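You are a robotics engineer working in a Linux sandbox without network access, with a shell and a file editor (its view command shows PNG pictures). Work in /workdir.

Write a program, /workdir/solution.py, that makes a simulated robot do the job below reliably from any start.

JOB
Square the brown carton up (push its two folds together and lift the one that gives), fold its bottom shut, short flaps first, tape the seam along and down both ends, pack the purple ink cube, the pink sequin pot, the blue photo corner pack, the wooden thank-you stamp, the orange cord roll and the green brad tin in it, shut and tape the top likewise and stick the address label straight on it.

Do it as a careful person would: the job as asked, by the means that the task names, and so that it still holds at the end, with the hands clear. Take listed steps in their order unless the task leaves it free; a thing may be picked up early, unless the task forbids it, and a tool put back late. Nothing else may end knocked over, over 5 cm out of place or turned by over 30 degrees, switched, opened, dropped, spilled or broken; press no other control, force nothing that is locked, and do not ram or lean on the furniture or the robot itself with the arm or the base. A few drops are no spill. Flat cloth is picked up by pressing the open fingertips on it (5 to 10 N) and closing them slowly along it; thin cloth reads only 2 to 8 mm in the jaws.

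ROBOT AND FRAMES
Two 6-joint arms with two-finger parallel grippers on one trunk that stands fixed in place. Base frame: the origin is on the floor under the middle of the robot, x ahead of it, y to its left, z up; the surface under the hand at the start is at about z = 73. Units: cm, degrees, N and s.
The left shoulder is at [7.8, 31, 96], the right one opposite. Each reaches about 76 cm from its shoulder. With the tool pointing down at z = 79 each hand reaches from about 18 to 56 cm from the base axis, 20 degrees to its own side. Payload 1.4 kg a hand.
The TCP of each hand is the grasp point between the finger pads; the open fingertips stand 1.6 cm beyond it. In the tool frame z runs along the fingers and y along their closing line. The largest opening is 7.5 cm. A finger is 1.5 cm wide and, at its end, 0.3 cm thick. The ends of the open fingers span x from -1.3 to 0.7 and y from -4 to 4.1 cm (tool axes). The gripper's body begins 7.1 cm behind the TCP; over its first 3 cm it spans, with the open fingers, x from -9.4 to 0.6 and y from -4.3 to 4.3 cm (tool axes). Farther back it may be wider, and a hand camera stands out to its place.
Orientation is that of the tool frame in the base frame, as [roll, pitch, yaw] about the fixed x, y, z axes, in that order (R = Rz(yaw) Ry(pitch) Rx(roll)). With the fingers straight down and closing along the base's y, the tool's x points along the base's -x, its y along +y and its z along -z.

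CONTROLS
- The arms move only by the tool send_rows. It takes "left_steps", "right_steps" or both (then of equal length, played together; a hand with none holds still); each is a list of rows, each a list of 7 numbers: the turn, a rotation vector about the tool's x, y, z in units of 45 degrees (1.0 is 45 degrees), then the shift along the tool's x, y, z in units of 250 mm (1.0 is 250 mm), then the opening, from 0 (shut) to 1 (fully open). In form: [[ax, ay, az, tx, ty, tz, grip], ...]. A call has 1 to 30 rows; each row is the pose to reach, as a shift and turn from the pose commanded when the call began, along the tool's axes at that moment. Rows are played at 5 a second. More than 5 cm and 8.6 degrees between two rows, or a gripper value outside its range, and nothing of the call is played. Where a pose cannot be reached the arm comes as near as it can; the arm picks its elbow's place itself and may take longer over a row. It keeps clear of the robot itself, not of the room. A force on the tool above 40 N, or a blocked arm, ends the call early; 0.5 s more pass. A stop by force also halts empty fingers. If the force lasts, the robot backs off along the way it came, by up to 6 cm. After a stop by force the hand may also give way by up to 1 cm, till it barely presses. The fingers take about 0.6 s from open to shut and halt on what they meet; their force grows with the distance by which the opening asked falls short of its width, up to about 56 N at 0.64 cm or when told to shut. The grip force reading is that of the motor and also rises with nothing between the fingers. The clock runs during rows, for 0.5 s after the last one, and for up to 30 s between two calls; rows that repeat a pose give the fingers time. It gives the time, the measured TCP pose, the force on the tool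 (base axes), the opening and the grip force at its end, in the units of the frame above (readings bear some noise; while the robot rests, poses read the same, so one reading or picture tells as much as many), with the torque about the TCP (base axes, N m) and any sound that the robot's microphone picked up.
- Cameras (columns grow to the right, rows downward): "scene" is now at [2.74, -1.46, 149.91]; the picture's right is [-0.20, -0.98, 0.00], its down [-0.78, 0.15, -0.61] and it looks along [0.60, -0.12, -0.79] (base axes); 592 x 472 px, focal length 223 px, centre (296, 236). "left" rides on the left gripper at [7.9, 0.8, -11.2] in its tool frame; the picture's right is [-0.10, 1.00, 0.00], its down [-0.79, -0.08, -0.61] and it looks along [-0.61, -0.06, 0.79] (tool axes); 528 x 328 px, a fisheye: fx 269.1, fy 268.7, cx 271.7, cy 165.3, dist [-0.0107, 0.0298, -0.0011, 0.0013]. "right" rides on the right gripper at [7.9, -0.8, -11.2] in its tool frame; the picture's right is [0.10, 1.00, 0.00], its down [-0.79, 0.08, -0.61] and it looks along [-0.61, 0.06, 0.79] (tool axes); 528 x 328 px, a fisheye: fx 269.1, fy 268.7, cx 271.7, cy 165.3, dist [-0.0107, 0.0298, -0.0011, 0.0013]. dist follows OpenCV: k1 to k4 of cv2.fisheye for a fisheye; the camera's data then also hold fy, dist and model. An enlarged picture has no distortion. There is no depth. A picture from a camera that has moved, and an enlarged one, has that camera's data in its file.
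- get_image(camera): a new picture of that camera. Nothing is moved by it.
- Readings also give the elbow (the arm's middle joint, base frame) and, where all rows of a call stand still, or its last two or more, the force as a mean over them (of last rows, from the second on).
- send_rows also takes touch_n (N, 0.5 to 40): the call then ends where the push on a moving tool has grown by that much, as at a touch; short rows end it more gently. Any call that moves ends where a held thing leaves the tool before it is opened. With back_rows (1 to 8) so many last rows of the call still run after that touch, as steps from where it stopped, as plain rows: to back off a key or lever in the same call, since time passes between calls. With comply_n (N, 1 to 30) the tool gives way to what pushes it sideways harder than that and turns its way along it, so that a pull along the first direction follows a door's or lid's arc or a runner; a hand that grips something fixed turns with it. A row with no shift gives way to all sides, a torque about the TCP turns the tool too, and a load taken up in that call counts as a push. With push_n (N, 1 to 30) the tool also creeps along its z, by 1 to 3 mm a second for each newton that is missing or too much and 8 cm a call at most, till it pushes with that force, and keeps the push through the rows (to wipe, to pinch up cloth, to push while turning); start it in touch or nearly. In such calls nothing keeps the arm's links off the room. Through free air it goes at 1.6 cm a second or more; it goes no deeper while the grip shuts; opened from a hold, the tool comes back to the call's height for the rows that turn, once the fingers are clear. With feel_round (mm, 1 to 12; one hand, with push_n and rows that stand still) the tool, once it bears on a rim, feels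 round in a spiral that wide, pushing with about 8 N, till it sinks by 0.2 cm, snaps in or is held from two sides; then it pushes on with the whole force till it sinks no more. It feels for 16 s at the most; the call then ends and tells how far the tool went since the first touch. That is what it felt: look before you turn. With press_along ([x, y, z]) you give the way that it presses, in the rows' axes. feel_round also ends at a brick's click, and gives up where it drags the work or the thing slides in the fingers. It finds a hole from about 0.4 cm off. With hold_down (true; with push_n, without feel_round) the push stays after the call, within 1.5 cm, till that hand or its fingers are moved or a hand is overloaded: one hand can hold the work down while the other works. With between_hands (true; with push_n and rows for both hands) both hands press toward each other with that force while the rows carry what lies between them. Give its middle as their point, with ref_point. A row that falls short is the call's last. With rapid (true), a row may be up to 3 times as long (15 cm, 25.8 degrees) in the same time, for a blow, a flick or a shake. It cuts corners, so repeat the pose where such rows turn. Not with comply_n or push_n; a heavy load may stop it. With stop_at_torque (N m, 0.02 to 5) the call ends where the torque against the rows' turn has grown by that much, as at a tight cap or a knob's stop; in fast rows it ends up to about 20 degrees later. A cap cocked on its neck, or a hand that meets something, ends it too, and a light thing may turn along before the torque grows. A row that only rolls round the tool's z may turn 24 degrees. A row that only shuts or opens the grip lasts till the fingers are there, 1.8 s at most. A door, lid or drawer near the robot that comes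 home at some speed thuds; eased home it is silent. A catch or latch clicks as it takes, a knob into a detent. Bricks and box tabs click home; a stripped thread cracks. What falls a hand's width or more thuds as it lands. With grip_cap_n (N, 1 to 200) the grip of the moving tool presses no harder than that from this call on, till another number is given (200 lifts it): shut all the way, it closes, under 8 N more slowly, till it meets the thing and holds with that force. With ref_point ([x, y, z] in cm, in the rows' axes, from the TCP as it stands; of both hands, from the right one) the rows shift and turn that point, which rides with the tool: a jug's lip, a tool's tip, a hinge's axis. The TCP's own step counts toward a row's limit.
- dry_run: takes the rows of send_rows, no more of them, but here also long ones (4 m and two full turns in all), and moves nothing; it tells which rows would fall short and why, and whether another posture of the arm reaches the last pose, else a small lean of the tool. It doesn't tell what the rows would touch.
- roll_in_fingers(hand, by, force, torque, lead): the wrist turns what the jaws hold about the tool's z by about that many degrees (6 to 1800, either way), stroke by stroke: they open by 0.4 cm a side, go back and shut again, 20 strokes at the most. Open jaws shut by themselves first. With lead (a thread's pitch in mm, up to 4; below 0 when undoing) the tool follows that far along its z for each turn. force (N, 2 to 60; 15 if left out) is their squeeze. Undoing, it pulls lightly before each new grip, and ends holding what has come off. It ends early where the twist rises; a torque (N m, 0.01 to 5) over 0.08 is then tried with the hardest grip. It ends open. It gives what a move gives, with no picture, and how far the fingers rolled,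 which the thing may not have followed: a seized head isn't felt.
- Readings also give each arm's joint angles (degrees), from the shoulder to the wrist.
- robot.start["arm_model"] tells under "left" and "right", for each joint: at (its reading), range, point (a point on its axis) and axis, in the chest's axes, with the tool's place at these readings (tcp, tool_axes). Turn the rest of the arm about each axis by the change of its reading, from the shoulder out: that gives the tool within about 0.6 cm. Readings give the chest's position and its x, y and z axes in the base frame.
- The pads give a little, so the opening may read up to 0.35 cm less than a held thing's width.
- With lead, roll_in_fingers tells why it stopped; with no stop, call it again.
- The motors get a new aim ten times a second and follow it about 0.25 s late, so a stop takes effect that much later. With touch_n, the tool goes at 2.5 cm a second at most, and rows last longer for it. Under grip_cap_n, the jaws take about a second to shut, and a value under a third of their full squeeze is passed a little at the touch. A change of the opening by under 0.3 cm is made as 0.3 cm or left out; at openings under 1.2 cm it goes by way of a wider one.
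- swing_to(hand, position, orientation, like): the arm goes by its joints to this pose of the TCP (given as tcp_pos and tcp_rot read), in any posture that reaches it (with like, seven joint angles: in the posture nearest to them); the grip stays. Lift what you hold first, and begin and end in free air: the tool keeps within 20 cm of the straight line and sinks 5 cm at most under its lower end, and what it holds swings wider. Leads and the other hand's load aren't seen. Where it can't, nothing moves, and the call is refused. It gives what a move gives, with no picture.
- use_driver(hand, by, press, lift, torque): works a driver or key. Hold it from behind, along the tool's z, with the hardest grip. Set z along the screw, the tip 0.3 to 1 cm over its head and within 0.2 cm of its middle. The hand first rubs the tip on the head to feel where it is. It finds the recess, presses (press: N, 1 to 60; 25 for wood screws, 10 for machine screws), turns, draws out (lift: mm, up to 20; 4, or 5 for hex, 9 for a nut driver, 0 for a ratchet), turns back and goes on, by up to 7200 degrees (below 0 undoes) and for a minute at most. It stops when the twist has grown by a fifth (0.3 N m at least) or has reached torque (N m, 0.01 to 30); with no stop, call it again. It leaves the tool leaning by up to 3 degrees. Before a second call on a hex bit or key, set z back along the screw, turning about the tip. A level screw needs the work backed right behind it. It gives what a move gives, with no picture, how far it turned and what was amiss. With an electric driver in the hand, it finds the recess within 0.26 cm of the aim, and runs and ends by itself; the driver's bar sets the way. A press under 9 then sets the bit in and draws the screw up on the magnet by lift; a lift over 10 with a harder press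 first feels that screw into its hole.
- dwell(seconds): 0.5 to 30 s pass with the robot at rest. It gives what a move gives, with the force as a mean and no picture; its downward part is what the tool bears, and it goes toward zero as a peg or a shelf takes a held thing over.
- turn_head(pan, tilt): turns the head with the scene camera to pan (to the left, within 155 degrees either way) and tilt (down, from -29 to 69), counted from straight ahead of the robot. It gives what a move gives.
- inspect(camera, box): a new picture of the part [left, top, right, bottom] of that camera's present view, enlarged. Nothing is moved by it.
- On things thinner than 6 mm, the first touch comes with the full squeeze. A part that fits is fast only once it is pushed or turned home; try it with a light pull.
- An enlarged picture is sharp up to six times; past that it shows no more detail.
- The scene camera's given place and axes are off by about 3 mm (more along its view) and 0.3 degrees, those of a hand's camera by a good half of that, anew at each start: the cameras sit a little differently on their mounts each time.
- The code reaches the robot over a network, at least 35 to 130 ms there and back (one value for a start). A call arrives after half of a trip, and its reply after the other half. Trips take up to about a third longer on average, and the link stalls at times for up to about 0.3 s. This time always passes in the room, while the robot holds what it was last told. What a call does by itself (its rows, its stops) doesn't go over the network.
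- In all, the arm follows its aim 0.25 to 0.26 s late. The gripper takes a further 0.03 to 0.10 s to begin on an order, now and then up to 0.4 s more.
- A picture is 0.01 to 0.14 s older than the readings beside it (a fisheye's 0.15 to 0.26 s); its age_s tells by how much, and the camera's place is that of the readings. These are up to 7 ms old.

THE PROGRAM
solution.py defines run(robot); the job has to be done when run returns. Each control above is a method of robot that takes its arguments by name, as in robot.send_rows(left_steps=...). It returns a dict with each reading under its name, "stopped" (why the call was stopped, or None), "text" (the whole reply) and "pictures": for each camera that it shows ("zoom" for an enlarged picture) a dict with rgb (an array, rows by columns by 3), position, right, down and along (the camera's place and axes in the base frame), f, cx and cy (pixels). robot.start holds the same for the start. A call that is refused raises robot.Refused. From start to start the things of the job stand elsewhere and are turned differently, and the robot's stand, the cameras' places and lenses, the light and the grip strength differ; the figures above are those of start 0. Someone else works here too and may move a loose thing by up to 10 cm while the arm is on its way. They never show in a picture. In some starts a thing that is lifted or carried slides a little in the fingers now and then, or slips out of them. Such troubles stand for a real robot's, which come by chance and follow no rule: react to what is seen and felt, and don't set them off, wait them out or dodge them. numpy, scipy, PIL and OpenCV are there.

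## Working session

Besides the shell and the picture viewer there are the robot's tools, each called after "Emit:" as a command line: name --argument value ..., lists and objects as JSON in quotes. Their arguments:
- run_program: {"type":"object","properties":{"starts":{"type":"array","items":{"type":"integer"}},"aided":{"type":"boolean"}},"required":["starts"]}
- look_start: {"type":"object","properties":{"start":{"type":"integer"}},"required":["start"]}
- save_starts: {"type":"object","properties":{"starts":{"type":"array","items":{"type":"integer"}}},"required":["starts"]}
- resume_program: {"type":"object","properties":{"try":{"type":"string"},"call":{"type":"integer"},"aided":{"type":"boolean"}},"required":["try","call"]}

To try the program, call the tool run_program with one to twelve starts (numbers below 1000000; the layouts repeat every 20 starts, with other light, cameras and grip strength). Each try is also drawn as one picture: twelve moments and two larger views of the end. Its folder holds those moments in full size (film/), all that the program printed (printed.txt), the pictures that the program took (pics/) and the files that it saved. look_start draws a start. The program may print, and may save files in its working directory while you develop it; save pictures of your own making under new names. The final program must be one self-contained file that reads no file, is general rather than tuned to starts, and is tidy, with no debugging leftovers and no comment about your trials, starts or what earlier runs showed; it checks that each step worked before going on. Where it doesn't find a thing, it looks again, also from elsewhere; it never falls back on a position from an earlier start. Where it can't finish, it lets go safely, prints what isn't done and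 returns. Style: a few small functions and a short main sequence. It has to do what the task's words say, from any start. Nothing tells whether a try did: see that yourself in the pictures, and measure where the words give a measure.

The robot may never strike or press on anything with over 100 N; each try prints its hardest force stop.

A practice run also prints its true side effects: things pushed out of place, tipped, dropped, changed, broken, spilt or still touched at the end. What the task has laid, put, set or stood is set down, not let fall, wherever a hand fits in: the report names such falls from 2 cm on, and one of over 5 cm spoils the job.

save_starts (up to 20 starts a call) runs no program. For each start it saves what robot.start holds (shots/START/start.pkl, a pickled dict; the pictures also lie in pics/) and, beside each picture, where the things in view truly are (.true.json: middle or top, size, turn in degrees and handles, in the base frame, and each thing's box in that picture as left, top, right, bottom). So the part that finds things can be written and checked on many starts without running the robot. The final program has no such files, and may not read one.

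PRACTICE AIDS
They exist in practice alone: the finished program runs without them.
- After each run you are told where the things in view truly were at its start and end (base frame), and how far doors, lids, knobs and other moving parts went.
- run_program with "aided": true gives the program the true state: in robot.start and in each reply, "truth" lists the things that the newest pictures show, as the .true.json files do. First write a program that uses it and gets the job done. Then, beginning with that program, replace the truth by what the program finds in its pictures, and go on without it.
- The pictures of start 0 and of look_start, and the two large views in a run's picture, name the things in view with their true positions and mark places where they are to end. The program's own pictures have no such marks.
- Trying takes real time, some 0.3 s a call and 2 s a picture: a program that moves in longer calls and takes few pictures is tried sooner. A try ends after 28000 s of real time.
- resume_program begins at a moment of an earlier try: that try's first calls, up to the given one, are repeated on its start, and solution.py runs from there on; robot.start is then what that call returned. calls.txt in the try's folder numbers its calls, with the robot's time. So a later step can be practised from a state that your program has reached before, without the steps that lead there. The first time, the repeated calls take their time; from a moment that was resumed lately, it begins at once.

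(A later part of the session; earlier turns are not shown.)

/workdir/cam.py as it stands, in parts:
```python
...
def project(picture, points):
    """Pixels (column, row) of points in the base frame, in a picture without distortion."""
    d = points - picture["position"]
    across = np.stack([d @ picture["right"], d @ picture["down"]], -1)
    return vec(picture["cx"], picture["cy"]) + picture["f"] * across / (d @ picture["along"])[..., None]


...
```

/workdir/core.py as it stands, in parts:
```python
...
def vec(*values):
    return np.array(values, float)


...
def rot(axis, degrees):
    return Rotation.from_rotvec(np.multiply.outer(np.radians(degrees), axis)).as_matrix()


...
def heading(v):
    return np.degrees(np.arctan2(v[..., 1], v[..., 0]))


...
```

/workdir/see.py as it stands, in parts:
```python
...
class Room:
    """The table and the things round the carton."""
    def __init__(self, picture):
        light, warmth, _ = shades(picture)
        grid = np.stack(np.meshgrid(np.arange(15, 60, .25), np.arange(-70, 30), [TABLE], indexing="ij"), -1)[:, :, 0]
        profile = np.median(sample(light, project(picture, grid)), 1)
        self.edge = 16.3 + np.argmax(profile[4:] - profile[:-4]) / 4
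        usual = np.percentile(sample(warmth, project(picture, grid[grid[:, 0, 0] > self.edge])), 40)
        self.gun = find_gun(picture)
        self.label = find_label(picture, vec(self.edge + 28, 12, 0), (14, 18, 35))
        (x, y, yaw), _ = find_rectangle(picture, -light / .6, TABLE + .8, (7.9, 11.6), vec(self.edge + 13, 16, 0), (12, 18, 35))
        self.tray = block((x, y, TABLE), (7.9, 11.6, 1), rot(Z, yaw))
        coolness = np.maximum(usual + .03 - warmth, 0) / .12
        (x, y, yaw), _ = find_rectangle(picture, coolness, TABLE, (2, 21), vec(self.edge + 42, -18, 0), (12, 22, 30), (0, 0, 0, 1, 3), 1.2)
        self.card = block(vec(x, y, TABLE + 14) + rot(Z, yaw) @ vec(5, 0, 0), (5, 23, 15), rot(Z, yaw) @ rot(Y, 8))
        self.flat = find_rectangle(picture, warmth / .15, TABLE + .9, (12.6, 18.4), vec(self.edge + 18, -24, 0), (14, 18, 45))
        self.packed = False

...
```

Emit:
run_program --starts '[10,11,12,13,14,15,16,17,18,19]' --aided true

```text
start 10: the program ran to its end; ended at 7 s after 4 calls; force stops 0; side effects: none; picture: runs/071_start10/film.png
truly, at the start (base frame, cm): brown carton middle [50.5, -16.5, 73.2], turned -90.0 degrees; purple ink cube middle [40.2, 19.1, 74.6], turned -94.0 degrees; brown carton inside top [46.0, -16.5, 80.8], turned -90.0 degrees; pink sequin pot middle [40.2, 11.5, 74.8], turned -89.0 degrees; blue photo corner pack middle [40.2, 3.9, 74.7], turned -93.0 degrees; wooden thank-you stamp middle [47.8, 19.1, 74.7], turned -88.0 degrees; orange cord roll middle [47.8, 11.5, 74.9], turned -92.0 degrees; green brad tin middle [47.8, 3.9, 74.5], turned -87.0 degrees; address label middle [61.4, 9.0, 80.5], turned -90.0 degrees; supplies tray middle [44.0, 11.5, 73.5], turned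 -90.0 degrees; brown carton left bottom flap middle [42.0, -13.0, 73.8], turned to 0.0 degrees (shut 90.0, open 0.0); brown carton front bottom flap middle [41.6, -16.5, 73.2], turned to 0.0 degrees (shut 90.0, open 0.0); label feeder middle [64.0, 9.0, 76.7], turned -90.0 degrees; brown carton left wall middle [50.5, -13.0, 73.8], turned to 2.0 degrees (shut 90.0, open 0.0); brown carton back bottom flap middle [41.6, -31.5, 74.1], turned to 0.0 degrees (shut 90.0, open 0.0); window handle middle [44.4, 52.9, 110.7], turned to 0.0 degrees (shut 0.0, open 90.0)
truly, at the end (base frame, cm): brown carton middle [50.5, -16.5, 73.2], turned -90.0 degrees; purple ink cube middle [40.2, 19.1, 74.6], turned -94.0 degrees; brown carton inside top [46.0, -16.5, 80.8], turned -90.0 degrees; pink sequin pot middle [40.2, 11.5, 74.8], turned -89.0 degrees; blue photo corner pack middle [40.2, 3.9, 74.7], turned -93.0 degrees; wooden thank-you stamp middle [47.8, 19.1, 74.7], turned -88.0 degrees; orange cord roll middle [47.8, 11.5, 74.9], turned -92.0 degrees; green brad tin middle [47.8, 3.9, 74.5], turned -87.0 degrees; address label middle [61.4, 9.0, 80.5], turned -90.0 degrees; supplies tray middle [44.0, 11.5, 73.5], turned -90.0 degrees; brown carton right bottom flap middle [42.0, -35.0, 73.4], turned to -0.0 degrees (shut 90.0, open 0.0); brown carton back bottom flap middle [41.6, -31.5, 74.1], turned to 0.0 degrees (shut 90.0, open 0.0)
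truly, parts that move: brown carton left bottom flap turns from 90 (shut) to 0 (open) degrees: 0 at the start, 0 to 0 on the way, 0 at the end; brown carton front bottom flap turns from 90 (shut) to 0 (open) degrees: 0 at the start, 0 to 0 on the way, 0 at the end; brown carton left wall turns from 90 (shut) to 0 (open) degrees: 2 at the start, 2 to 2 on the way, 2 at the end; brown carton back bottom flap turns from 90 (shut) to 0 (open) degrees: 0 at the start, 0 to 0 on the way, 0 at the end; window handle turns from 0 (shut) to 90 (open) degrees: 0 at the start, 0 to 0 on the way, 0 at the end; brown carton right bottom flap turns from 90 (shut) to 0 (open) degrees: -0 at the start, -0 to -0 on the way, -0 at the end

start 11: the program ran to its end; ended at 7 s after 4 calls; force stops 0; side effects: none; picture: runs/071_start11/film.png
truly, at the start (base frame, cm): brown carton middle [38.7, -24.3, 73.2], turned -88.0 degrees; purple ink cube middle [30.6, 23.1, 74.6], turned -89.0 degrees; brown carton inside top [34.2, -24.5, 80.8], turned -88.0 degrees; pink sequin pot middle [31.2, 15.5, 74.8], turned -84.0 degrees; blue photo corner pack middle [31.8, 8.0, 74.7], turned -88.0 degrees; wooden thank-you stamp middle [38.1, 23.7, 74.7], turned -83.0 degrees; orange cord roll middle [38.8, 16.2, 74.9], turned -87.0 degrees; green brad tin middle [39.4, 8.6, 74.5], turned -82.0 degrees; address label middle [54.5, 6.6, 80.5], turned -91.0 degrees; brown carton left bottom flap middle [30.1, -21.1, 73.8], turned to 0.0 degrees (shut 90.0, open 0.0); supplies tray middle [35.0, 15.8, 73.5], turned -85.0 degrees; brown carton left wall middle [38.6, -20.8, 73.8], turned to 2.0 degrees (shut 90.0, open 0.0); brown carton front bottom flap middle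 [29.8, -24.7, 73.2], turned to 0.1 degrees (shut 90.0, open 0.0); brown carton left top flap middle [47.1, -20.5, 73.8], turned to 0.0 degrees (shut 90.0, open 0.0); brown carton front top flap middle [47.6, -24.0, 73.2], turned to 0.1 degrees (shut 90.0, open 0.0); brown carton back bottom flap middle [30.4, -39.6, 74.1], turned to 0.0 degrees (shut 90.0, open 0.0)
truly, at the end (base frame, cm): brown carton middle [38.7, -24.3, 73.2], turned -88.0 degrees; purple ink cube middle [30.6, 23.1, 74.6], turned -89.0 degrees; brown carton inside top [34.2, -24.5, 80.8], turned -88.0 degrees; pink sequin pot middle [31.2, 15.5, 74.8], turned -84.0 degrees; blue photo corner pack middle [31.8, 8.0, 74.7], turned -88.0 degrees; wooden thank-you stamp middle [38.1, 23.7, 74.7], turned -83.0 degrees; orange cord roll middle [38.8, 16.2, 74.9], turned -87.0 degrees; green brad tin middle [39.4, 8.6, 74.5], turned -82.0 degrees; address label middle [54.5, 6.6, 80.5], turned -91.0 degrees; window handle middle [34.4, 47.9, 110.7], turned to 0.0 degrees (shut 0.0, open 90.0); brown carton back bottom flap middle [30.4, -39.6, 74.1], turned to 0.0 degrees (shut 90.0, open 0.0); supplies tray middle [35.0, 15.8, 73.5], turned -85.0 degrees; brown carton back wall middle [39.3, -39.3, 74.1], turned to 178.0 degrees (shut 90.0, open 0.0); teal tape gun middle [40.0, -61.1, 75.9], turned 16.0 degrees; brown carton front bottom flap middle [29.8, -24.7, 73.2], turned to 0.1 degrees (shut 90.0, open 0.0); brown carton left bottom flap middle [30.1, -21.1, 73.8], turned to 0.0 degrees (shut 90.0, open 0.0)
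truly, parts that move: brown carton left bottom flap turns from 90 (shut) to 0 (open) degrees: 0 at the start, 0 to 0 on the way, 0 at the end; brown carton left wall turns from 90 (shut) to 0 (open) degrees: 2 at the start, 2 to 2 on the way, 2 at the end; brown carton front bottom flap turns from 90 (shut) to 0 (open) degrees: 0.1 at the start, 0.1 to 0.1 on the way, 0.1 at the end; brown carton left top flap turns from 90 (shut) to 0 (open) degrees: 0 at the start, 0 to 0 on the way, 0 at the end; brown carton front top flap turns from 90 (shut) to 0 (open) degrees: 0.1 at the start, 0.1 to 0.1 on the way, 0.1 at the end; brown carton back bottom flap turns from 90 (shut) to 0 (open) degrees: 0 at the start, 0 to 0 on the way, 0 at the end; window handle turns from 0 (shut) to 90 (open) degrees: 0 at the start, 0 to 0 on the way, 0 at the end; brown carton back wall turns from 90 (shut) to 0 (open) degrees: 178 at the start, 178 to 178 on the way, 178 at the end

start 12: the program ran to its end; ended at 7 s after 4 calls; force stops 0; side effects: none; picture: runs/071_start12/film.png
truly, at the start (base frame, cm): brown carton middle [46.2, -16.2, 73.2], turned -95.0 degrees; purple ink cube middle [44.1, 20.5, 74.6], turned 90.0 degrees; brown carton inside top [41.8, -15.8, 80.8], turned -95.0 degrees; pink sequin pot middle [43.6, 28.1, 74.8], turned 95.0 degrees; blue photo corner pack middle [43.1, 35.7, 74.7], turned 91.0 degrees; wooden thank-you stamp middle [36.5, 20.0, 74.7], turned 96.0 degrees; orange cord roll middle [36.0, 27.6, 74.9], turned 92.0 degrees; green brad tin middle [35.5, 35.1, 74.5], turned 97.0 degrees; address label middle [54.1, 12.8, 80.5], turned -93.0 degrees; brown carton left bottom flap middle [38.1, -11.9, 73.8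], turned to 0.0 degrees (shut 90.0, open 0.0); supplies tray middle [39.8, 27.8, 73.5], turned 94.0 degrees; brown carton front bottom flap middle [37.4, -15.4, 73.2], turned to 0.0 degrees (shut 90.0, open 0.0); brown carton left wall middle [46.5, -12.7, 73.8], turned to 2.0 degrees (shut 90.0, open 0.0); brown carton back bottom flap middle [36.1, -30.3, 74.1], turned to 0.0 degrees (shut 90.0, open 0.0); label feeder middle [56.7, 12.7, 76.7], turned -93.0 degrees; brown carton left top flap middle [55.0, -13.4, 73.8], turned to 0.0 degrees (shut 90.0, open 0.0)
truly, at the end (base frame, cm): brown carton middle [46.2, -16.2, 73.2], turned -95.0 degrees; purple ink cube middle [44.1, 20.5, 74.6], turned 90.0 degrees; brown carton inside top [41.8, -15.8, 80.8], turned -95.0 degrees; pink sequin pot middle [43.6, 28.1, 74.8], turned 95.0 degrees; blue photo corner pack middle [43.1, 35.7, 74.7], turned 91.0 degrees; wooden thank-you stamp middle [36.5, 20.0, 74.7], turned 96.0 degrees; orange cord roll middle [36.0, 27.6, 74.9], turned 92.0 degrees; green brad tin middle [35.5, 35.1, 74.5], turned 97.0 degrees; address label middle [54.1, 12.8, 80.5], turned -93.0 degrees; supplies tray middle [39.8, 27.8, 73.5], turned 94.0 degrees; brown carton right bottom flap middle [36.2, -33.9, 73.4], turned to -0.0 degrees (shut 90.0, open 0.0); brown carton back bottom flap middle [36.1, -30.3, 74.1], turned to 0.0 degrees (shut 90.0, open 0.0); brown carton back wall middle [44.9, -31.1, 74.1], turned to 178.0 degrees (shut 90.0, open 0.0); teal tape gun middle [50.0, -52.2, 75.9], turned 13.0 degrees
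truly, parts that move: brown carton left bottom flap turns from 90 (shut) to 0 (open) degrees: 0 at the start, 0 to 0 on the way, 0 at the end; brown carton front bottom flap turns from 90 (shut) to 0 (open) degrees: 0 at the start, 0 to 0 on the way, 0 at the end; brown carton left wall turns from 90 (shut) to 0 (open) degrees: 2 at the start, 2 to 2 on the way, 2 at the end; brown carton back bottom flap turns from 90 (shut) to 0 (open) degrees: 0 at the start, 0 to 0 on the way, 0 at the end; brown carton left top flap turns from 90 (shut) to 0 (open) degrees: 0 at the start, 0 to 0 on the way, 0 at the end; window handle turns from 0 (shut) to 90 (open) degrees: 0 at the start, 0 to 0 on the way, 0 at the end; brown carton back wall turns from 90 (shut) to 0 (open) degrees: 178 at the start, 178 to 178 on the way, 178 at the end; brown carton right bottom flap turns from 90 (shut) to 0 (open) degrees: -0 at the start, -0 to -0 on the way, -0 at the end

start 13: the program ran to its end; ended at 7 s after 4 calls; force stops 0; side effects: none; picture: runs/071_start13/film.png
truly, at the start (base frame, cm): brown carton middle [50.5, -11.5, 73.2], turned -90.0 degrees; purple ink cube middle [35.7, 20.0, 74.6], turned -8.0 degrees; brown carton inside top [46.0, -11.5, 80.8], turned -90.0 degrees; pink sequin pot middle [43.3, 19.4, 74.8], turned -3.0 degrees; blue photo corner pack middle [50.9, 18.9, 74.7], turned -7.0 degrees; wooden thank-you stamp middle [36.3, 27.5, 74.7], turned -2.0 degrees; orange cord roll middle [43.9, 27.0, 74.9], turned -6.0 degrees; green brad tin middle [51.5, 26.4, 74.5], turned -1.0 degrees; address label middle [61.4, 14.0, 80.5], turned -90.0 degrees; window handle middle [44.4, 57.9, 110.7], turned to 0.0 degrees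 (shut 0.0, open 90.0); brown carton left bottom flap middle [42.0, -8.0, 73.8], turned to 0.0 degrees (shut 90.0, open 0.0); brown carton front bottom flap middle [41.6, -11.5, 73.2], turned to 0.0 degrees (shut 90.0, open 0.0); brown carton back bottom flap middle [41.6, -26.5, 74.1], turned to 0.0 degrees (shut 90.0, open 0.0); brown carton left wall middle [50.5, -8.0, 73.8], turned to 2.0 degrees (shut 90.0, open 0.0); brown carton back wall middle [50.5, -26.5, 74.1], turned to 178.0 degrees (shut 90.0, open 0.0); brown carton left top flap middle [59.0, -8.0, 73.8], turned to 0.0 degrees (shut 90.0, open 0.0)
truly, at the end (base frame, cm): brown carton middle [50.5, -11.5, 73.2], turned -90.0 degrees; purple ink cube middle [35.7, 20.0, 74.6], turned -8.0 degrees; brown carton inside top [46.0, -11.5, 80.8], turned -90.0 degrees; pink sequin pot middle [43.3, 19.4, 74.8], turned -3.0 degrees; blue photo corner pack middle [50.9, 18.9, 74.7], turned -7.0 degrees; wooden thank-you stamp middle [36.3, 27.5, 74.7], turned -2.0 degrees; orange cord roll middle [43.9, 27.0, 74.9], turned -6.0 degrees; green brad tin middle [51.5, 26.4, 74.5], turned -1.0 degrees; address label middle [61.4, 14.0, 80.5], turned -90.0 degrees; window handle middle [44.4, 57.9, 110.7], turned to 0.0 degrees (shut 0.0, open 90.0); supplies tray middle [43.6, 23.2, 73.5], turned -4.0 degrees; brown carton right bottom flap middle [42.0, -30.0, 73.4], turned to -0.0 degrees (shut 90.0, open 0.0)
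truly, parts that move: window handle turns from 0 (shut) to 90 (open) degrees: 0 at the start, 0 to 0 on the way, 0 at the end; brown carton left bottom flap turns from 90 (shut) to 0 (open) degrees: 0 at the start, 0 to 0 on the way, 0 at the end; brown carton front bottom flap turns from 90 (shut) to 0 (open) degrees: 0 at the start, 0 to 0 on the way, 0 at the end; brown carton back bottom flap turns from 90 (shut) to 0 (open) degrees: 0 at the start, 0 to 0 on the way, 0 at the end; brown carton left wall turns from 90 (shut) to 0 (open) degrees: 2 at the start, 2 to 2 on the way, 2 at the end; brown carton back wall turns from 90 (shut) to 0 (open) degrees: 178 at the start, 178 to 178 on the way, 178 at the end; brown carton left top flap turns from 90 (shut) to 0 (open) degrees: 0 at the start, 0 to 0 on the way, 0 at the end; brown carton right bottom flap turns from 90 (shut) to 0 (open) degrees: -0 at the start, -0 to -0 on the way, -0 at the end

start 14: the program ran to its end; ended at 7 s after 4 calls; force stops 0; side effects: none; picture: runs/071_start14/film.png
truly, at the start (base frame, cm): brown carton middle [39.7, -20.1, 73.2], turned -81.0 degrees; purple ink cube middle [34.2, 18.6, 74.6], turned -109.0 degrees; brown carton inside top [35.3, -20.8, 80.8], turned -81.0 degrees; pink sequin pot middle [32.2, 11.3, 74.8], turned -104.0 degrees; blue photo corner pack middle [30.2, 3.9, 74.7], turned -108.0 degrees; wooden thank-you stamp middle [41.5, 16.6, 74.7], turned -103.0 degrees; orange cord roll middle [39.5, 9.3, 74.9], turned -107.0 degrees; green brad tin middle [37.6, 2.0, 74.5], turned -102.0 degrees; address label middle [53.7, 5.9, 80.5], turned -84.0 degrees; brown carton left bottom flap middle [30.7, -18.0, 73.8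], turned to 0.0 degrees (shut 90.0, open 0.0); brown carton front bottom flap middle [30.9, -21.6, 73.2], turned to 0.0 degrees (shut 90.0, open 0.0); supplies tray middle [35.9, 10.3, 73.5], turned -105.0 degrees; brown carton left wall middle [39.1, -16.7, 73.8], turned to 2.0 degrees (shut 90.0, open 0.0); brown carton back bottom flap middle [33.3, -36.3, 74.1], turned to 0.0 degrees (shut 90.0, open 0.0); brown carton back wall middle [42.1, -34.9, 74.1], turned to 178.0 degrees (shut 90.0, open 0.0); brown carton left top flap middle [47.5, -15.3, 73.8], turned to 0.0 degrees (shut 90.0, open 0.0)
truly, at the end (base frame, cm): brown carton middle [39.7, -20.1, 73.2], turned -81.0 degrees; purple ink cube middle [34.2, 18.6, 74.6], turned -109.0 degrees; brown carton inside top [35.3, -20.8, 80.8], turned -81.0 degrees; pink sequin pot middle [32.2, 11.3, 74.8], turned -104.0 degrees; blue photo corner pack middle [30.2, 3.9, 74.7], turned -108.0 degrees; wooden thank-you stamp middle [41.5, 16.6, 74.7], turned -103.0 degrees; orange cord roll middle [39.5, 9.3, 74.9], turned -107.0 degrees; green brad tin middle [37.6, 2.0, 74.5], turned -102.0 degrees; address label middle [53.7, 5.9, 80.5], turned -84.0 degrees; brown carton back bottom flap middle [33.3, -36.3, 74.1], turned to 0.0 degrees (shut 90.0, open 0.0); supplies tray middle [35.9, 10.3, 73.5], turned -105.0 degrees; teal tape gun middle [40.8, -59.8, 75.9], turned 20.0 degrees; brown carton back wall middle [42.1, -34.9, 74.1], turned to 178.0 degrees (shut 90.0, open 0.0); brown carton front bottom flap middle [30.9, -21.6, 73.2], turned to 0.0 degrees (shut 90.0, open 0.0)
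truly, parts that move: brown carton left bottom flap turns from 90 (shut) to 0 (open) degrees: 0 at the start, 0 to 0 on the way, 0 at the end; brown carton front bottom flap turns from 90 (shut) to 0 (open) degrees: 0 at the start, 0 to 0 on the way, 0 at the end; brown carton left wall turns from 90 (shut) to 0 (open) degrees: 2 at the start, 2 to 2 on the way, 2 at the end; brown carton back bottom flap turns from 90 (shut) to 0 (open) degrees: 0 at the start, 0 to 0 on the way, 0 at the end; brown carton back wall turns from 90 (shut) to 0 (open) degrees: 178 at the start, 178 to 178 on the way, 178 at the end; brown carton left top flap turns from 90 (shut) to 0 (open) degrees: 0 at the start, 0 to 0 on the way, 0 at the end

start 15: the program ran to its end; ended at 7 s after 4 calls; force stops 0; side effects: none; picture: runs/071_start15/film.png
truly, at the start (base frame, cm): brown carton middle [45.3, -15.8, 73.2], turned -60.0 degrees; purple ink cube middle [50.0, 14.0, 74.6], turned 90.0 degrees; brown carton inside top [41.4, -18.0, 80.8], turned -60.0 degrees; pink sequin pot middle [49.5, 21.6, 74.8], turned 95.0 degrees; blue photo corner pack middle [49.0, 29.2, 74.7], turned 91.0 degrees; wooden thank-you stamp middle [42.5, 13.5, 74.7], turned 96.0 degrees; orange cord roll middle [41.9, 21.0, 74.9], turned 92.0 degrees; green brad tin middle [41.4, 28.6, 74.5], turned 97.0 degrees; address label middle [64.4, 13.7, 80.5], turned -96.0 degrees; brown carton left bottom flap middle [36.2, -17.0, 73.8], turned to 0.0 degrees (shut 90.0, open 0.0); brown carton front bottom flap middle [37.6, -20.2, 73.2], turned to 0.0 degrees (shut 90.0, open 0.0); brown carton left wall middle [43.6, -12.7, 73.8], turned to 2.0 degrees (shut 90.0, open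 0.0); supplies tray middle [45.7, 21.3, 73.5], turned 94.0 degrees; brown carton left top flap middle [50.9, -8.5, 73.8], turned to 0.0 degrees (shut 90.0, open 0.0); brown carton back bottom flap middle [45.0, -33.2, 74.1], turned to 0.0 degrees (shut 90.0, open 0.0); brown carton front top flap middle [53.0, -11.4, 73.2], turned to 0.0 degrees (shut 90.0, open 0.0)
truly, at the end (base frame, cm): brown carton middle [45.3, -15.8, 73.2], turned -60.0 degrees; purple ink cube middle [50.0, 14.0, 74.6], turned 90.0 degrees; brown carton inside top [41.4, -18.0, 80.8], turned -60.0 degrees; pink sequin pot middle [49.5, 21.6, 74.8], turned 95.0 degrees; blue photo corner pack middle [49.0, 29.2, 74.7], turned 91.0 degrees; wooden thank-you stamp middle [42.5, 13.5, 74.7], turned 96.0 degrees; orange cord roll middle [41.9, 21.0, 74.9], turned 92.0 degrees; green brad tin middle [41.4, 28.6, 74.5], turned 97.0 degrees; address label middle [64.4, 13.7, 80.5], turned -96.0 degrees; window handle middle [44.4, 52.9, 110.7], turned to 0.0 degrees (shut 0.0, open 90.0); supplies tray middle [45.7, 21.3, 73.5], turned 94.0 degrees; brown carton back bottom flap middle [45.0, -33.2, 74.1], turned to 0.0 degrees (shut 90.0, open 0.0)
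truly, parts that move: brown carton left bottom flap turns from 90 (shut) to 0 (open) degrees: 0 at the start, 0 to 0 on the way, 0 at the end; brown carton front bottom flap turns from 90 (shut) to 0 (open) degrees: 0 at the start, 0 to 0 on the way, 0 at the end; brown carton left wall turns from 90 (shut) to 0 (open) degrees: 2 at the start, 2 to 2 on the way, 2 at the end; brown carton left top flap turns from 90 (shut) to 0 (open) degrees: 0 at the start, 0 to 0 on the way, 0 at the end; brown carton back bottom flap turns from 90 (shut) to 0 (open) degrees: 0 at the start, 0 to 0 on the way, 0 at the end; brown carton front top flap turns from 90 (shut) to 0 (open) degrees: 0 at the start, 0 to 0 on the way, 0 at the end; window handle turns from 0 (shut) to 90 (open) degrees: 0 at the start, 0 to 0 on the way, 0 at the end

start 16: the program ran to its end; ended at 7 s after 4 calls; force stops 0; side effects: none; picture: runs/071_start16/film.png
truly, at the start (base frame, cm): brown carton middle [32.8, -9.7, 73.2], turned -84.0 degrees; purple ink cube middle [29.9, 11.1, 74.6], turned 85.0 degrees; brown carton inside top [28.4, -10.2, 80.8], turned -84.0 degrees; pink sequin pot middle [30.0, 18.7, 74.8], turned 90.0 degrees; blue photo corner pack middle [30.2, 26.3, 74.7], turned 86.0 degrees; wooden thank-you stamp middle [22.3, 11.3, 74.7], turned 91.0 degrees; orange cord roll middle [22.4, 18.9, 74.9], turned 87.0 degrees; green brad tin middle [22.6, 26.5, 74.5], turned 92.0 degrees; address label middle [49.1, 19.0, 80.5], turned -85.0 degrees; supplies tray middle [26.2, 18.8, 73.5], turned 89.0 degrees; brown carton left bottom flap middle [24.0, -7.1, 73.8], turned to 0.0 degrees (shut 90.0, open 0.0); brown carton front bottom flap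 middle [24.0, -10.6, 73.2], turned to 0.0 degrees (shut 90.0, open 0.0); brown carton left wall middle [32.5, -6.2, 73.8], turned to 2.0 degrees (shut 90.0, open 0.0); label feeder middle [51.7, 19.2, 76.7], turned -85.0 degrees; brown carton left top flap middle [40.9, -5.3, 73.8], turned to 0.0 degrees (shut 90.0, open 0.0); brown carton back bottom flap middle [25.6, -25.5, 74.1], turned to 0.0 degrees (shut 90.0, open 0.0)
truly, at the end (base frame, cm): brown carton middle [32.8, -9.7, 73.2], turned -84.0 degrees; purple ink cube middle [29.9, 11.1, 74.6], turned 85.0 degrees; brown carton inside top [28.4, -10.2, 80.8], turned -84.0 degrees; pink sequin pot middle [30.0, 18.7, 74.8], turned 90.0 degrees; blue photo corner pack middle [30.2, 26.3, 74.7], turned 86.0 degrees; wooden thank-you stamp middle [22.3, 11.3, 74.7], turned 91.0 degrees; orange cord roll middle [22.4, 18.9, 74.9], turned 87.0 degrees; green brad tin middle [22.6, 26.5, 74.5], turned 92.0 degrees; address label middle [49.1, 19.0, 80.5], turned -85.0 degrees; supplies tray middle [26.2, 18.8, 73.5], turned 89.0 degrees; teal tape gun middle [35.7, -42.8, 75.9], turned 4.0 degrees; brown carton back bottom flap middle [25.6, -25.5, 74.1], turned to 0.0 degrees (shut 90.0, open 0.0); brown carton back wall middle [34.4, -24.6, 74.1], turned to 178.0 degrees (shut 90.0, open 0.0); label feeder middle [51.7, 19.2, 76.7], turned -85.0 degrees
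truly, parts that move: brown carton left bottom flap turns from 90 (shut) to 0 (open) degrees: 0 at the start, 0 to 0 on the way, 0 at the end; brown carton front bottom flap turns from 90 (shut) to 0 (open) degrees: 0 at the start, 0 to 0 on the way, 0 at the end; brown carton left wall turns from 90 (shut) to 0 (open) degrees: 2 at the start, 2 to 2 on the way, 2 at the end; brown carton left top flap turns from 90 (shut) to 0 (open) degrees: 0 at the start, 0 to 0 on the way, 0 at the end; brown carton back bottom flap turns from 90 (shut) to 0 (open) degrees: 0 at the start, 0 to 0 on the way, 0 at the end; brown carton back wall turns from 90 (shut) to 0 (open) degrees: 178 at the start, 178 to 178 on the way, 178 at the end

start 17: the program ran to its end; ended at 7 s after 4 calls; force stops 0; side effects: none; picture: runs/071_start17/film.png
truly, at the start (base frame, cm): brown carton middle [35.0, -24.9, 73.2], turned -107.0 degrees; purple ink cube middle [29.6, 1.9, 74.6], turned 64.0 degrees; brown carton inside top [30.8, -23.6, 80.8], turned -107.0 degrees; pink sequin pot middle [32.4, 8.9, 74.8], turned 69.0 degrees; blue photo corner pack middle [35.3, 16.0, 74.7], turned 65.0 degrees; wooden thank-you stamp middle [22.5, 4.8, 74.7], turned 70.0 degrees; orange cord roll middle [25.4, 11.8, 74.9], turned 66.0 degrees; green brad tin middle [28.3, 18.9, 74.5], turned 71.0 degrees; address label middle [46.5, 9.2, 80.5], turned -98.0 degrees; supplies tray middle [28.9, 10.4, 73.5], turned 68.0 degrees; brown carton left wall middle [36.1, -21.6, 73.8], turned to 2.0 degrees (shut 90.0, open 0.0); brown carton left bottom flap middle [27.9, -19.1, 73.8], turned to 0.0 degrees (shut 90.0, open 0.0); brown carton front bottom flap middle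 [26.5, -22.3, 73.2], turned to 0.0 degrees (shut 90.0, open 0.0); brown carton left top flap middle [44.2, -24.1, 73.8], turned to 0.0 degrees (shut 90.0, open 0.0); brown carton front top flap middle [43.5, -27.5, 73.2], turned to 0.0 degrees (shut 90.0, open 0.0); label feeder middle [49.1, 8.9, 76.7], turned -98.0 degrees
truly, at the end (base frame, cm): brown carton middle [35.0, -24.9, 73.2], turned -107.0 degrees; purple ink cube middle [29.6, 1.9, 74.6], turned 64.0 degrees; brown carton inside top [30.8, -23.6, 80.8], turned -107.0 degrees; pink sequin pot middle [32.4, 8.9, 74.8], turned 69.0 degrees; blue photo corner pack middle [35.3, 16.0, 74.7], turned 65.0 degrees; wooden thank-you stamp middle [22.5, 4.8, 74.7], turned 70.0 degrees; orange cord roll middle [25.4, 11.8, 74.9], turned 66.0 degrees; green brad tin middle [28.3, 18.9, 74.5], turned 71.0 degrees; address label middle [46.5, 9.2, 80.5], turned -98.0 degrees; brown carton back bottom flap middle [22.2, -36.7, 74.1], turned to 0.0 degrees (shut 90.0, open 0.0); brown carton back wall middle [30.7, -39.3, 74.1], turned to 178.0 degrees (shut 90.0, open 0.0); supplies tray middle [28.9, 10.4, 73.5], turned 68.0 degrees; brown carton back top flap middle [39.2, -41.9, 74.1], turned to 0.0 degrees (shut 90.0, open 0.0); teal tape gun middle [38.3, -60.7, 75.9], turned -2.0 degrees; brown carton front bottom flap middle [26.5, -22.3, 73.2], turned to 0.0 degrees (shut 90.0, open 0.0); brown carton left bottom flap middle [27.9, -19.1, 73.8], turned to 0.0 degrees (shut 90.0, open 0.0)
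truly, parts that move: brown carton left wall turns from 90 (shut) to 0 (open) degrees: 2 at the start, 2 to 2 on the way, 2 at the end; brown carton left bottom flap turns from 90 (shut) to 0 (open) degrees: 0 at the start, 0 to 0 on the way, 0 at the end; brown carton front bottom flap turns from 90 (shut) to 0 (open) degrees: 0 at the start, 0 to 0 on the way, 0 at the end; brown carton left top flap turns from 90 (shut) to 0 (open) degrees: 0 at the start, 0 to 0 on the way, 0 at the end; brown carton front top flap turns from 90 (shut) to 0 (open) degrees: 0 at the start, 0 to 0 on the way, 0 at the end; window handle turns from 0 (shut) to 90 (open) degrees: 0 at the start, 0 to 0 on the way, 0 at the end; brown carton back bottom flap turns from 90 (shut) to 0 (open) degrees: 0 at the start, 0 to 0 on the way, 0 at the end; brown carton back wall turns from 90 (shut) to 0 (open) degrees: 178 at the start, 178 to 178 on the way, 178 at the end

start 18: the program ran to its end; ended at 7 s after 4 calls; force stops 0; side effects: none; picture: runs/071_start18/film.png
truly, at the start (base frame, cm): brown carton middle [35.5, -11.5, 73.2], turned -90.0 degrees; purple ink cube middle [30.3, 16.0, 74.6], turned 83.0 degrees; brown carton inside top [31.0, -11.5, 80.8], turned -90.0 degrees; pink sequin pot middle [30.7, 23.6, 74.8], turned 88.0 degrees; blue photo corner pack middle [31.1, 31.2, 74.7], turned 84.0 degrees; wooden thank-you stamp middle [22.7, 16.4, 74.7], turned 89.0 degrees; orange cord roll middle [23.1, 24.0, 74.9], turned 85.0 degrees; green brad tin middle [23.5, 31.6, 74.5], turned 90.0 degrees; address label middle [46.4, 14.0, 80.5], turned -90.0 degrees; supplies tray middle [26.9, 23.8, 73.5], turned 87.0 degrees; label feeder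 middle [49.0, 14.0, 76.7], turned -90.0 degrees; brown carton left bottom flap middle [27.0, -8.0, 73.8], turned to 0.0 degrees (shut 90.0, open 0.0); brown carton front bottom flap middle [26.6, -11.5, 73.2], turned to 0.0 degrees (shut 90.0, open 0.0); brown carton left wall middle [35.5, -8.0, 73.8], turned to 2.0 degrees (shut 90.0, open 0.0); brown carton left top flap middle [44.0, -8.0, 73.8], turned to 0.0 degrees (shut 90.0, open 0.0); brown carton back bottom flap middle [26.6, -26.5, 74.1], turned to 0.0 degrees (shut 90.0, open 0.0)
truly, at the end (base frame, cm): brown carton middle [35.5, -11.5, 73.2], turned -90.0 degrees; purple ink cube middle [30.3, 16.0, 74.6], turned 83.0 degrees; brown carton inside top [31.0, -11.5, 80.8], turned -90.0 degrees; pink sequin pot middle [30.7, 23.6, 74.8], turned 88.0 degrees; blue photo corner pack middle [31.1, 31.2, 74.7], turned 84.0 degrees; wooden thank-you stamp middle [22.7, 16.4, 74.7], turned 89.0 degrees; orange cord roll middle [23.1, 24.0, 74.9], turned 85.0 degrees; green brad tin middle [23.5, 31.6, 74.5], turned 90.0 degrees; address label middle [46.4, 14.0, 80.5], turned -90.0 degrees; supplies tray middle [26.9, 23.8, 73.5], turned 87.0 degrees; teal tape gun middle [37.0, -48.5, 75.9], turned 10.0 degrees; brown carton back bottom flap middle [26.6, -26.5, 74.1], turned to 0.0 degrees (shut 90.0, open 0.0); brown carton back wall middle [35.5, -26.5, 74.1], turned to 178.0 degrees (shut 90.0, open 0.0); label feeder middle [49.0, 14.0, 76.7], turned -90.0 degrees
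truly, parts that move: brown carton left bottom flap turns from 90 (shut) to 0 (open) degrees: 0 at the start, 0 to 0 on the way, 0 at the end; brown carton front bottom flap turns from 90 (shut) to 0 (open) degrees: 0 at the start, 0 to 0 on the way, 0 at the end; brown carton left wall turns from 90 (shut) to 0 (open) degrees: 2 at the start, 2 to 2 on the way, 2 at the end; brown carton left top flap turns from 90 (shut) to 0 (open) degrees: 0 at the start, 0 to 0 on the way, 0 at the end; brown carton back bottom flap turns from 90 (shut) to 0 (open) degrees: 0 at the start, 0 to 0 on the way, 0 at the end; window handle turns from 0 (shut) to 90 (open) degrees: 0 at the start, 0 to 0 on the way, 0 at the end; brown carton back wall turns from 90 (shut) to 0 (open) degrees: 178 at the start, 178 to 178 on the way, 178 at the end

start 19: the program ran to its end; ended at 7 s after 4 calls; force stops 0; side effects: none; picture: runs/071_start19/film.png
truly, at the start (base frame, cm): brown carton middle [53.8, -13.7, 73.2], turned -104.0 degrees; purple ink cube middle [46.7, 20.4, 74.6], turned -82.0 degrees; brown carton inside top [49.5, -12.6, 80.8], turned -104.0 degrees; pink sequin pot middle [48.2, 12.9, 74.8], turned -77.0 degrees; blue photo corner pack middle [49.8, 5.5, 74.7], turned -81.0 degrees; wooden thank-you stamp middle [54.1, 21.9, 74.7], turned -76.0 degrees; orange cord roll middle [55.7, 14.5, 74.9], turned -80.0 degrees; green brad tin middle [57.2, 7.0, 74.5], turned -75.0 degrees; address label middle [69.3, 8.6, 80.5], turned -103.0 degrees; brown carton back bottom flap middle [41.4, -26.0, 74.1], turned to 0.0 degrees (shut 90.0, open 0.0); brown carton front bottom flap middle [45.2, -11.5, 73.2], turned to 0.0 degrees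 (shut 90.0, open 0.0); brown carton right bottom flap middle [40.9, -29.5, 73.4], turned to -0.0 degrees (shut 90.0, open 0.0); brown carton left bottom flap middle [46.4, -8.2, 73.8], turned to 0.0 degrees (shut 90.0, open 0.0); window handle middle [49.4, 47.9, 110.7], turned to 0.0 degrees (shut 0.0, open 90.0); brown carton back wall middle [50.0, -28.3, 74.1], turned to 178.0 degrees (shut 90.0, open 0.0); brown carton left wall middle [54.7, -10.3, 73.8], turned to 2.0 degrees (shut 90.0, open 0.0)
truly, at the end (base frame, cm): brown carton middle [53.8, -13.7, 73.2], turned -104.0 degrees; purple ink cube middle [46.7, 20.4, 74.6], turned -82.0 degrees; brown carton inside top [49.5, -12.6, 80.8], turned -104.0 degrees; pink sequin pot middle [48.2, 12.9, 74.8], turned -77.0 degrees; blue photo corner pack middle [49.8, 5.5, 74.7], turned -81.0 degrees; wooden thank-you stamp middle [54.1, 21.9, 74.7], turned -76.0 degrees; orange cord roll middle [55.7, 14.5, 74.9], turned -80.0 degrees; green brad tin middle [57.2, 7.0, 74.5], turned -75.0 degrees; address label middle [69.3, 8.6, 80.5], turned -103.0 degrees; window handle middle [49.4, 47.9, 110.7], turned to 0.0 degrees (shut 0.0, open 90.0); brown carton right bottom flap middle [40.9, -29.5, 73.4], turned to -0.0 degrees (shut 90.0, open 0.0); brown carton back bottom flap middle [41.4, -26.0, 74.1], turned to 0.0 degrees (shut 90.0, open 0.0)
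truly, parts that move: brown carton back bottom flap turns from 90 (shut) to 0 (open) degrees: 0 at the start, 0 to 0 on the way, 0 at the end; brown carton front bottom flap turns from 90 (shut) to 0 (open) degrees: 0 at the start, 0 to 0 on the way, 0 at the end; brown carton right bottom flap turns from 90 (shut) to 0 (open) degrees: -0 at the start, -0 to -0 on the way, -0 at the end; brown carton left bottom flap turns from 90 (shut) to 0 (open) degrees: 0 at the start, 0 to 0 on the way, 0 at the end; window handle turns from 0 (shut) to 90 (open) degrees: 0 at the start, 0 to 0 on the way, 0 at the end; brown carton back wall turns from 90 (shut) to 0 (open) degrees: 178 at the start, 178 to 178 on the way, 178 at the end; brown carton left wall turns from 90 (shut) to 0 (open) degrees: 2 at the start, 2 to 2 on the way, 2 at the end
```

```bash
cd /workdir; sed -i 's/vec(self.edge + 13, 16, 0), (12, 18, 35))/vec(self.edge + 13, 16, 0), (12, 18, 90), first=24000)/' see.py
cat > v2.py <<'E'
from aid import *
from see import *
import glob,time,sys
ims=[]
for i in range(20):
    if i<10:
        d=pickle.load(open(f'runs/028_start{i}/survey.pkl','rb')); p=d['pics']['table']; whole=d['pics'].get('whole')
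        if i==0: print(d['pics'].keys())
    else: d=pickle.load(open(f'rooms/survey{i}.pkl','rb')); p=d['pic']; whole=d['whole']
    T=d['truth']; t0=time.time()
    try: r=Room(p)
    except Failed as e: print(i,e); ims.append(p['rgb'][:340]); continue
    im=p['rgb'].copy()
    def draw(c,half,R):
        uv=project(p,c+np.array([[-1,-1,0],[1,-1,0],[1,1,0],[-1,1,0]])*(*half[:2],0)@R.T); cv2.polylines(im,[(uv*8).astype(np.int32)],True,(0,255,0),1,cv2.LINE_AA,3)
    draw(r.tray[0]+.8*Z,r.tray[1],r.tray[2]); draw(r.label[0],(5.7,3.8),r.label[1]); draw(r.card[0]*(1,1,0)+73*Z,r.card[1],rot(Z,heading(r.card[2][:,0]))); draw(vec(r.edge,-20,73),(0,50),np.eye(3)); draw(vec(*r.flat[0][:2],73.9),(12.6,18.4),rot(Z,r.flat[0][2]))
    ims.append(im[:340])
    t=T['brown carton inside']; c=np.array(t['top'])+rot(Z,t['yaw']+90)@vec(4.5,-7.5,0)
    print(f"{i} {time.time()-t0:.1f}s edge {r.edge} card {r.card[0][:2].round()} {heading(r.card[2][:,0]):.0f} flat {r.flat[0].round()} err {r.flat[0]-vec(*c[:2],t['yaw']+90)} {r.flat[1]:.2f} label {(r.label[0]-T['address label']['centre'])[:2]} gun {r.gun[0][:2].round()} {heading(r.gun[1][:,0]):.0f}")
    pickle.dump(dict(room=r.__dict__,pic=p,truth=T),open(f'rooms/r{i}.pkl','wb'))
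cv2.imwrite('/tmp/m.png',cv2.resize(np.vstack([np.hstack(ims[i:i+4]) for i in range(0,20,4)])[...,::-1],None,fx=.7,fy=.7,interpolation=cv2.INTER_AREA))
E
python3 v2.py
```

```text
dict_keys(['whole', 'table', 'carton', 'gun', 'tray', 'label'])
0 0.7s edge 37.05 card [ 81. -21.] -7 flat [ 57. -28.   5.] err [0.07 0.28 0.23] 0.85 label [0.34 0.47] gun [ 56. -63.] 3
1 0.6s edge 25.8 card [ 72. -22.] 0 flat [ 39. -21. -15.] err [-0.65 -0.82  1.08] 0.55 label [-0.57 -0.13] gun [ 46. -51.] 2
2 0.7s edge 36.8 card [ 88. -26.] 9 flat [ 53. -23.  -8.] err [-0.15 -0.19  0.18] 0.86 label [-0.11 -0.1 ] gun [ 58. -61.] -5
3 0.7s edge 26.05 card [ 72. -26.] -2 flat [ 42. -34.  15.] err [-0.53 -0.28  0.11] 0.81 label [-0.23 -0.31] gun [ 48. -59.] 0
4 0.6s edge 30.55 card [ 80. -20.] -13 flat [ 49. -21.   0.] err [-0.34 -0.78  0.26] 0.73 label [-0.18 -0.36] gun [ 55. -55.] 16
5 0.6s edge 26.55 card [ 76. -24.] 7 flat [ 51. -25.   2.] err [ 0.24 -0.51 -0.29] 0.66 label [0.64 0.18] gun [ 47. -53.] 13
6 0.8s edge 19.8 card [ 64. -19.] 9 flat [ 37. -22.  12.] err [-0.05  0.17  0.11] 0.83 label [0.3  0.48] gun [ 38. -52.] 2
7 0.7s edge 26.8 card [ 78. -20.] 3 flat [ 47. -27. -20.] err [ 0.03 -0.99 -0.05] 0.85 label [ 0.37 -1.09] gun [ 50. -57.] 18
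8 0.7s edge 30.55 card [ 78. -10.] -0 flat [ 51. -19.   0.] err [0.02 0.04 0.37] 0.76 label [0.33 0.09] gun [ 52. -49.] 10
9 0.8s edge 32.3 card [ 83. -20.] -12 flat [ 53. -22. -22.] err [ 0.41 -0.53 -0.14] 0.82 label [ 0.66 -0.15] gun [ 51. -57.] -1
10 0.7s edge 31.05 card [ 78. -21.] 0 flat [ 51. -24.   1.] err [0.57 0.34 0.76] 0.86 label [0.37 0.51] gun [ 53. -53.] 11
11 0.6s edge 21.55 card [ 65. -26.] 2 flat [ 39. -31.   3.] err [-0.02  0.43  0.54] 0.84 label [-0.09  0.32] gun [ 40. -60.] 15
12 0.7s edge 26.05 card [75.  0.] 6 flat [ 45. -24.  -5.] err [-0.42 -0.22  0.46] 0.56 label [-0.17 -0.22] gun [ 50. -53.] 10
13 0.6s edge 30.3 card [ 77. -16.] -1 flat [ 50. -19.  -0.] err [-0.51 -0.   -0.38] 0.71 label [-0.17  0.2 ] gun [ 51. -48.] 10
14 0.6s edge 22.05 card [ 73. -19.] -0 flat [ 42. -27.   9.] err [0.66 0.01 0.37] 0.73 label [1.02 0.18] gun [ 42. -60.] 19
15 0.7s edge 32.3 card [ 83. -24.] 6 flat [ 49. -23.  29.] err [ 0.32 -0.83 -0.61] 0.74 label [ 0.65 -0.37] gun [ 52. -55.] 23
16 0.6s edge 20.05 card [ 67. -11.] -6 flat [ 34. -17.   6.] err [ 0.14 -0.12  0.4 ] 0.75 label [ 0.51 -0.04] gun [ 36. -43.] 3
17 0.6s edge 20.05 card [ 63. -29.] -0 flat [ 33. -32. -17.] err [-0.01 -0.1   0.39] 0.82 label [0.11 0.11] gun [ 38. -60.] -3
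18 0.7s edge 19.8 card [ 63. -17.] -0 flat [ 35. -19.  -0.] err [-0.05 -0.14 -0.13] 0.72 label [ 0.28 -0.11] gun [ 37. -49.] 10
19 0.6s edge 36.3 card [ 85. -32.] -7 flat [ 53. -21. -14.] err [ 0.49  0.27 -0.29] 0.57 label [0.55 0.09] gun [ 56. -57.] 8
```

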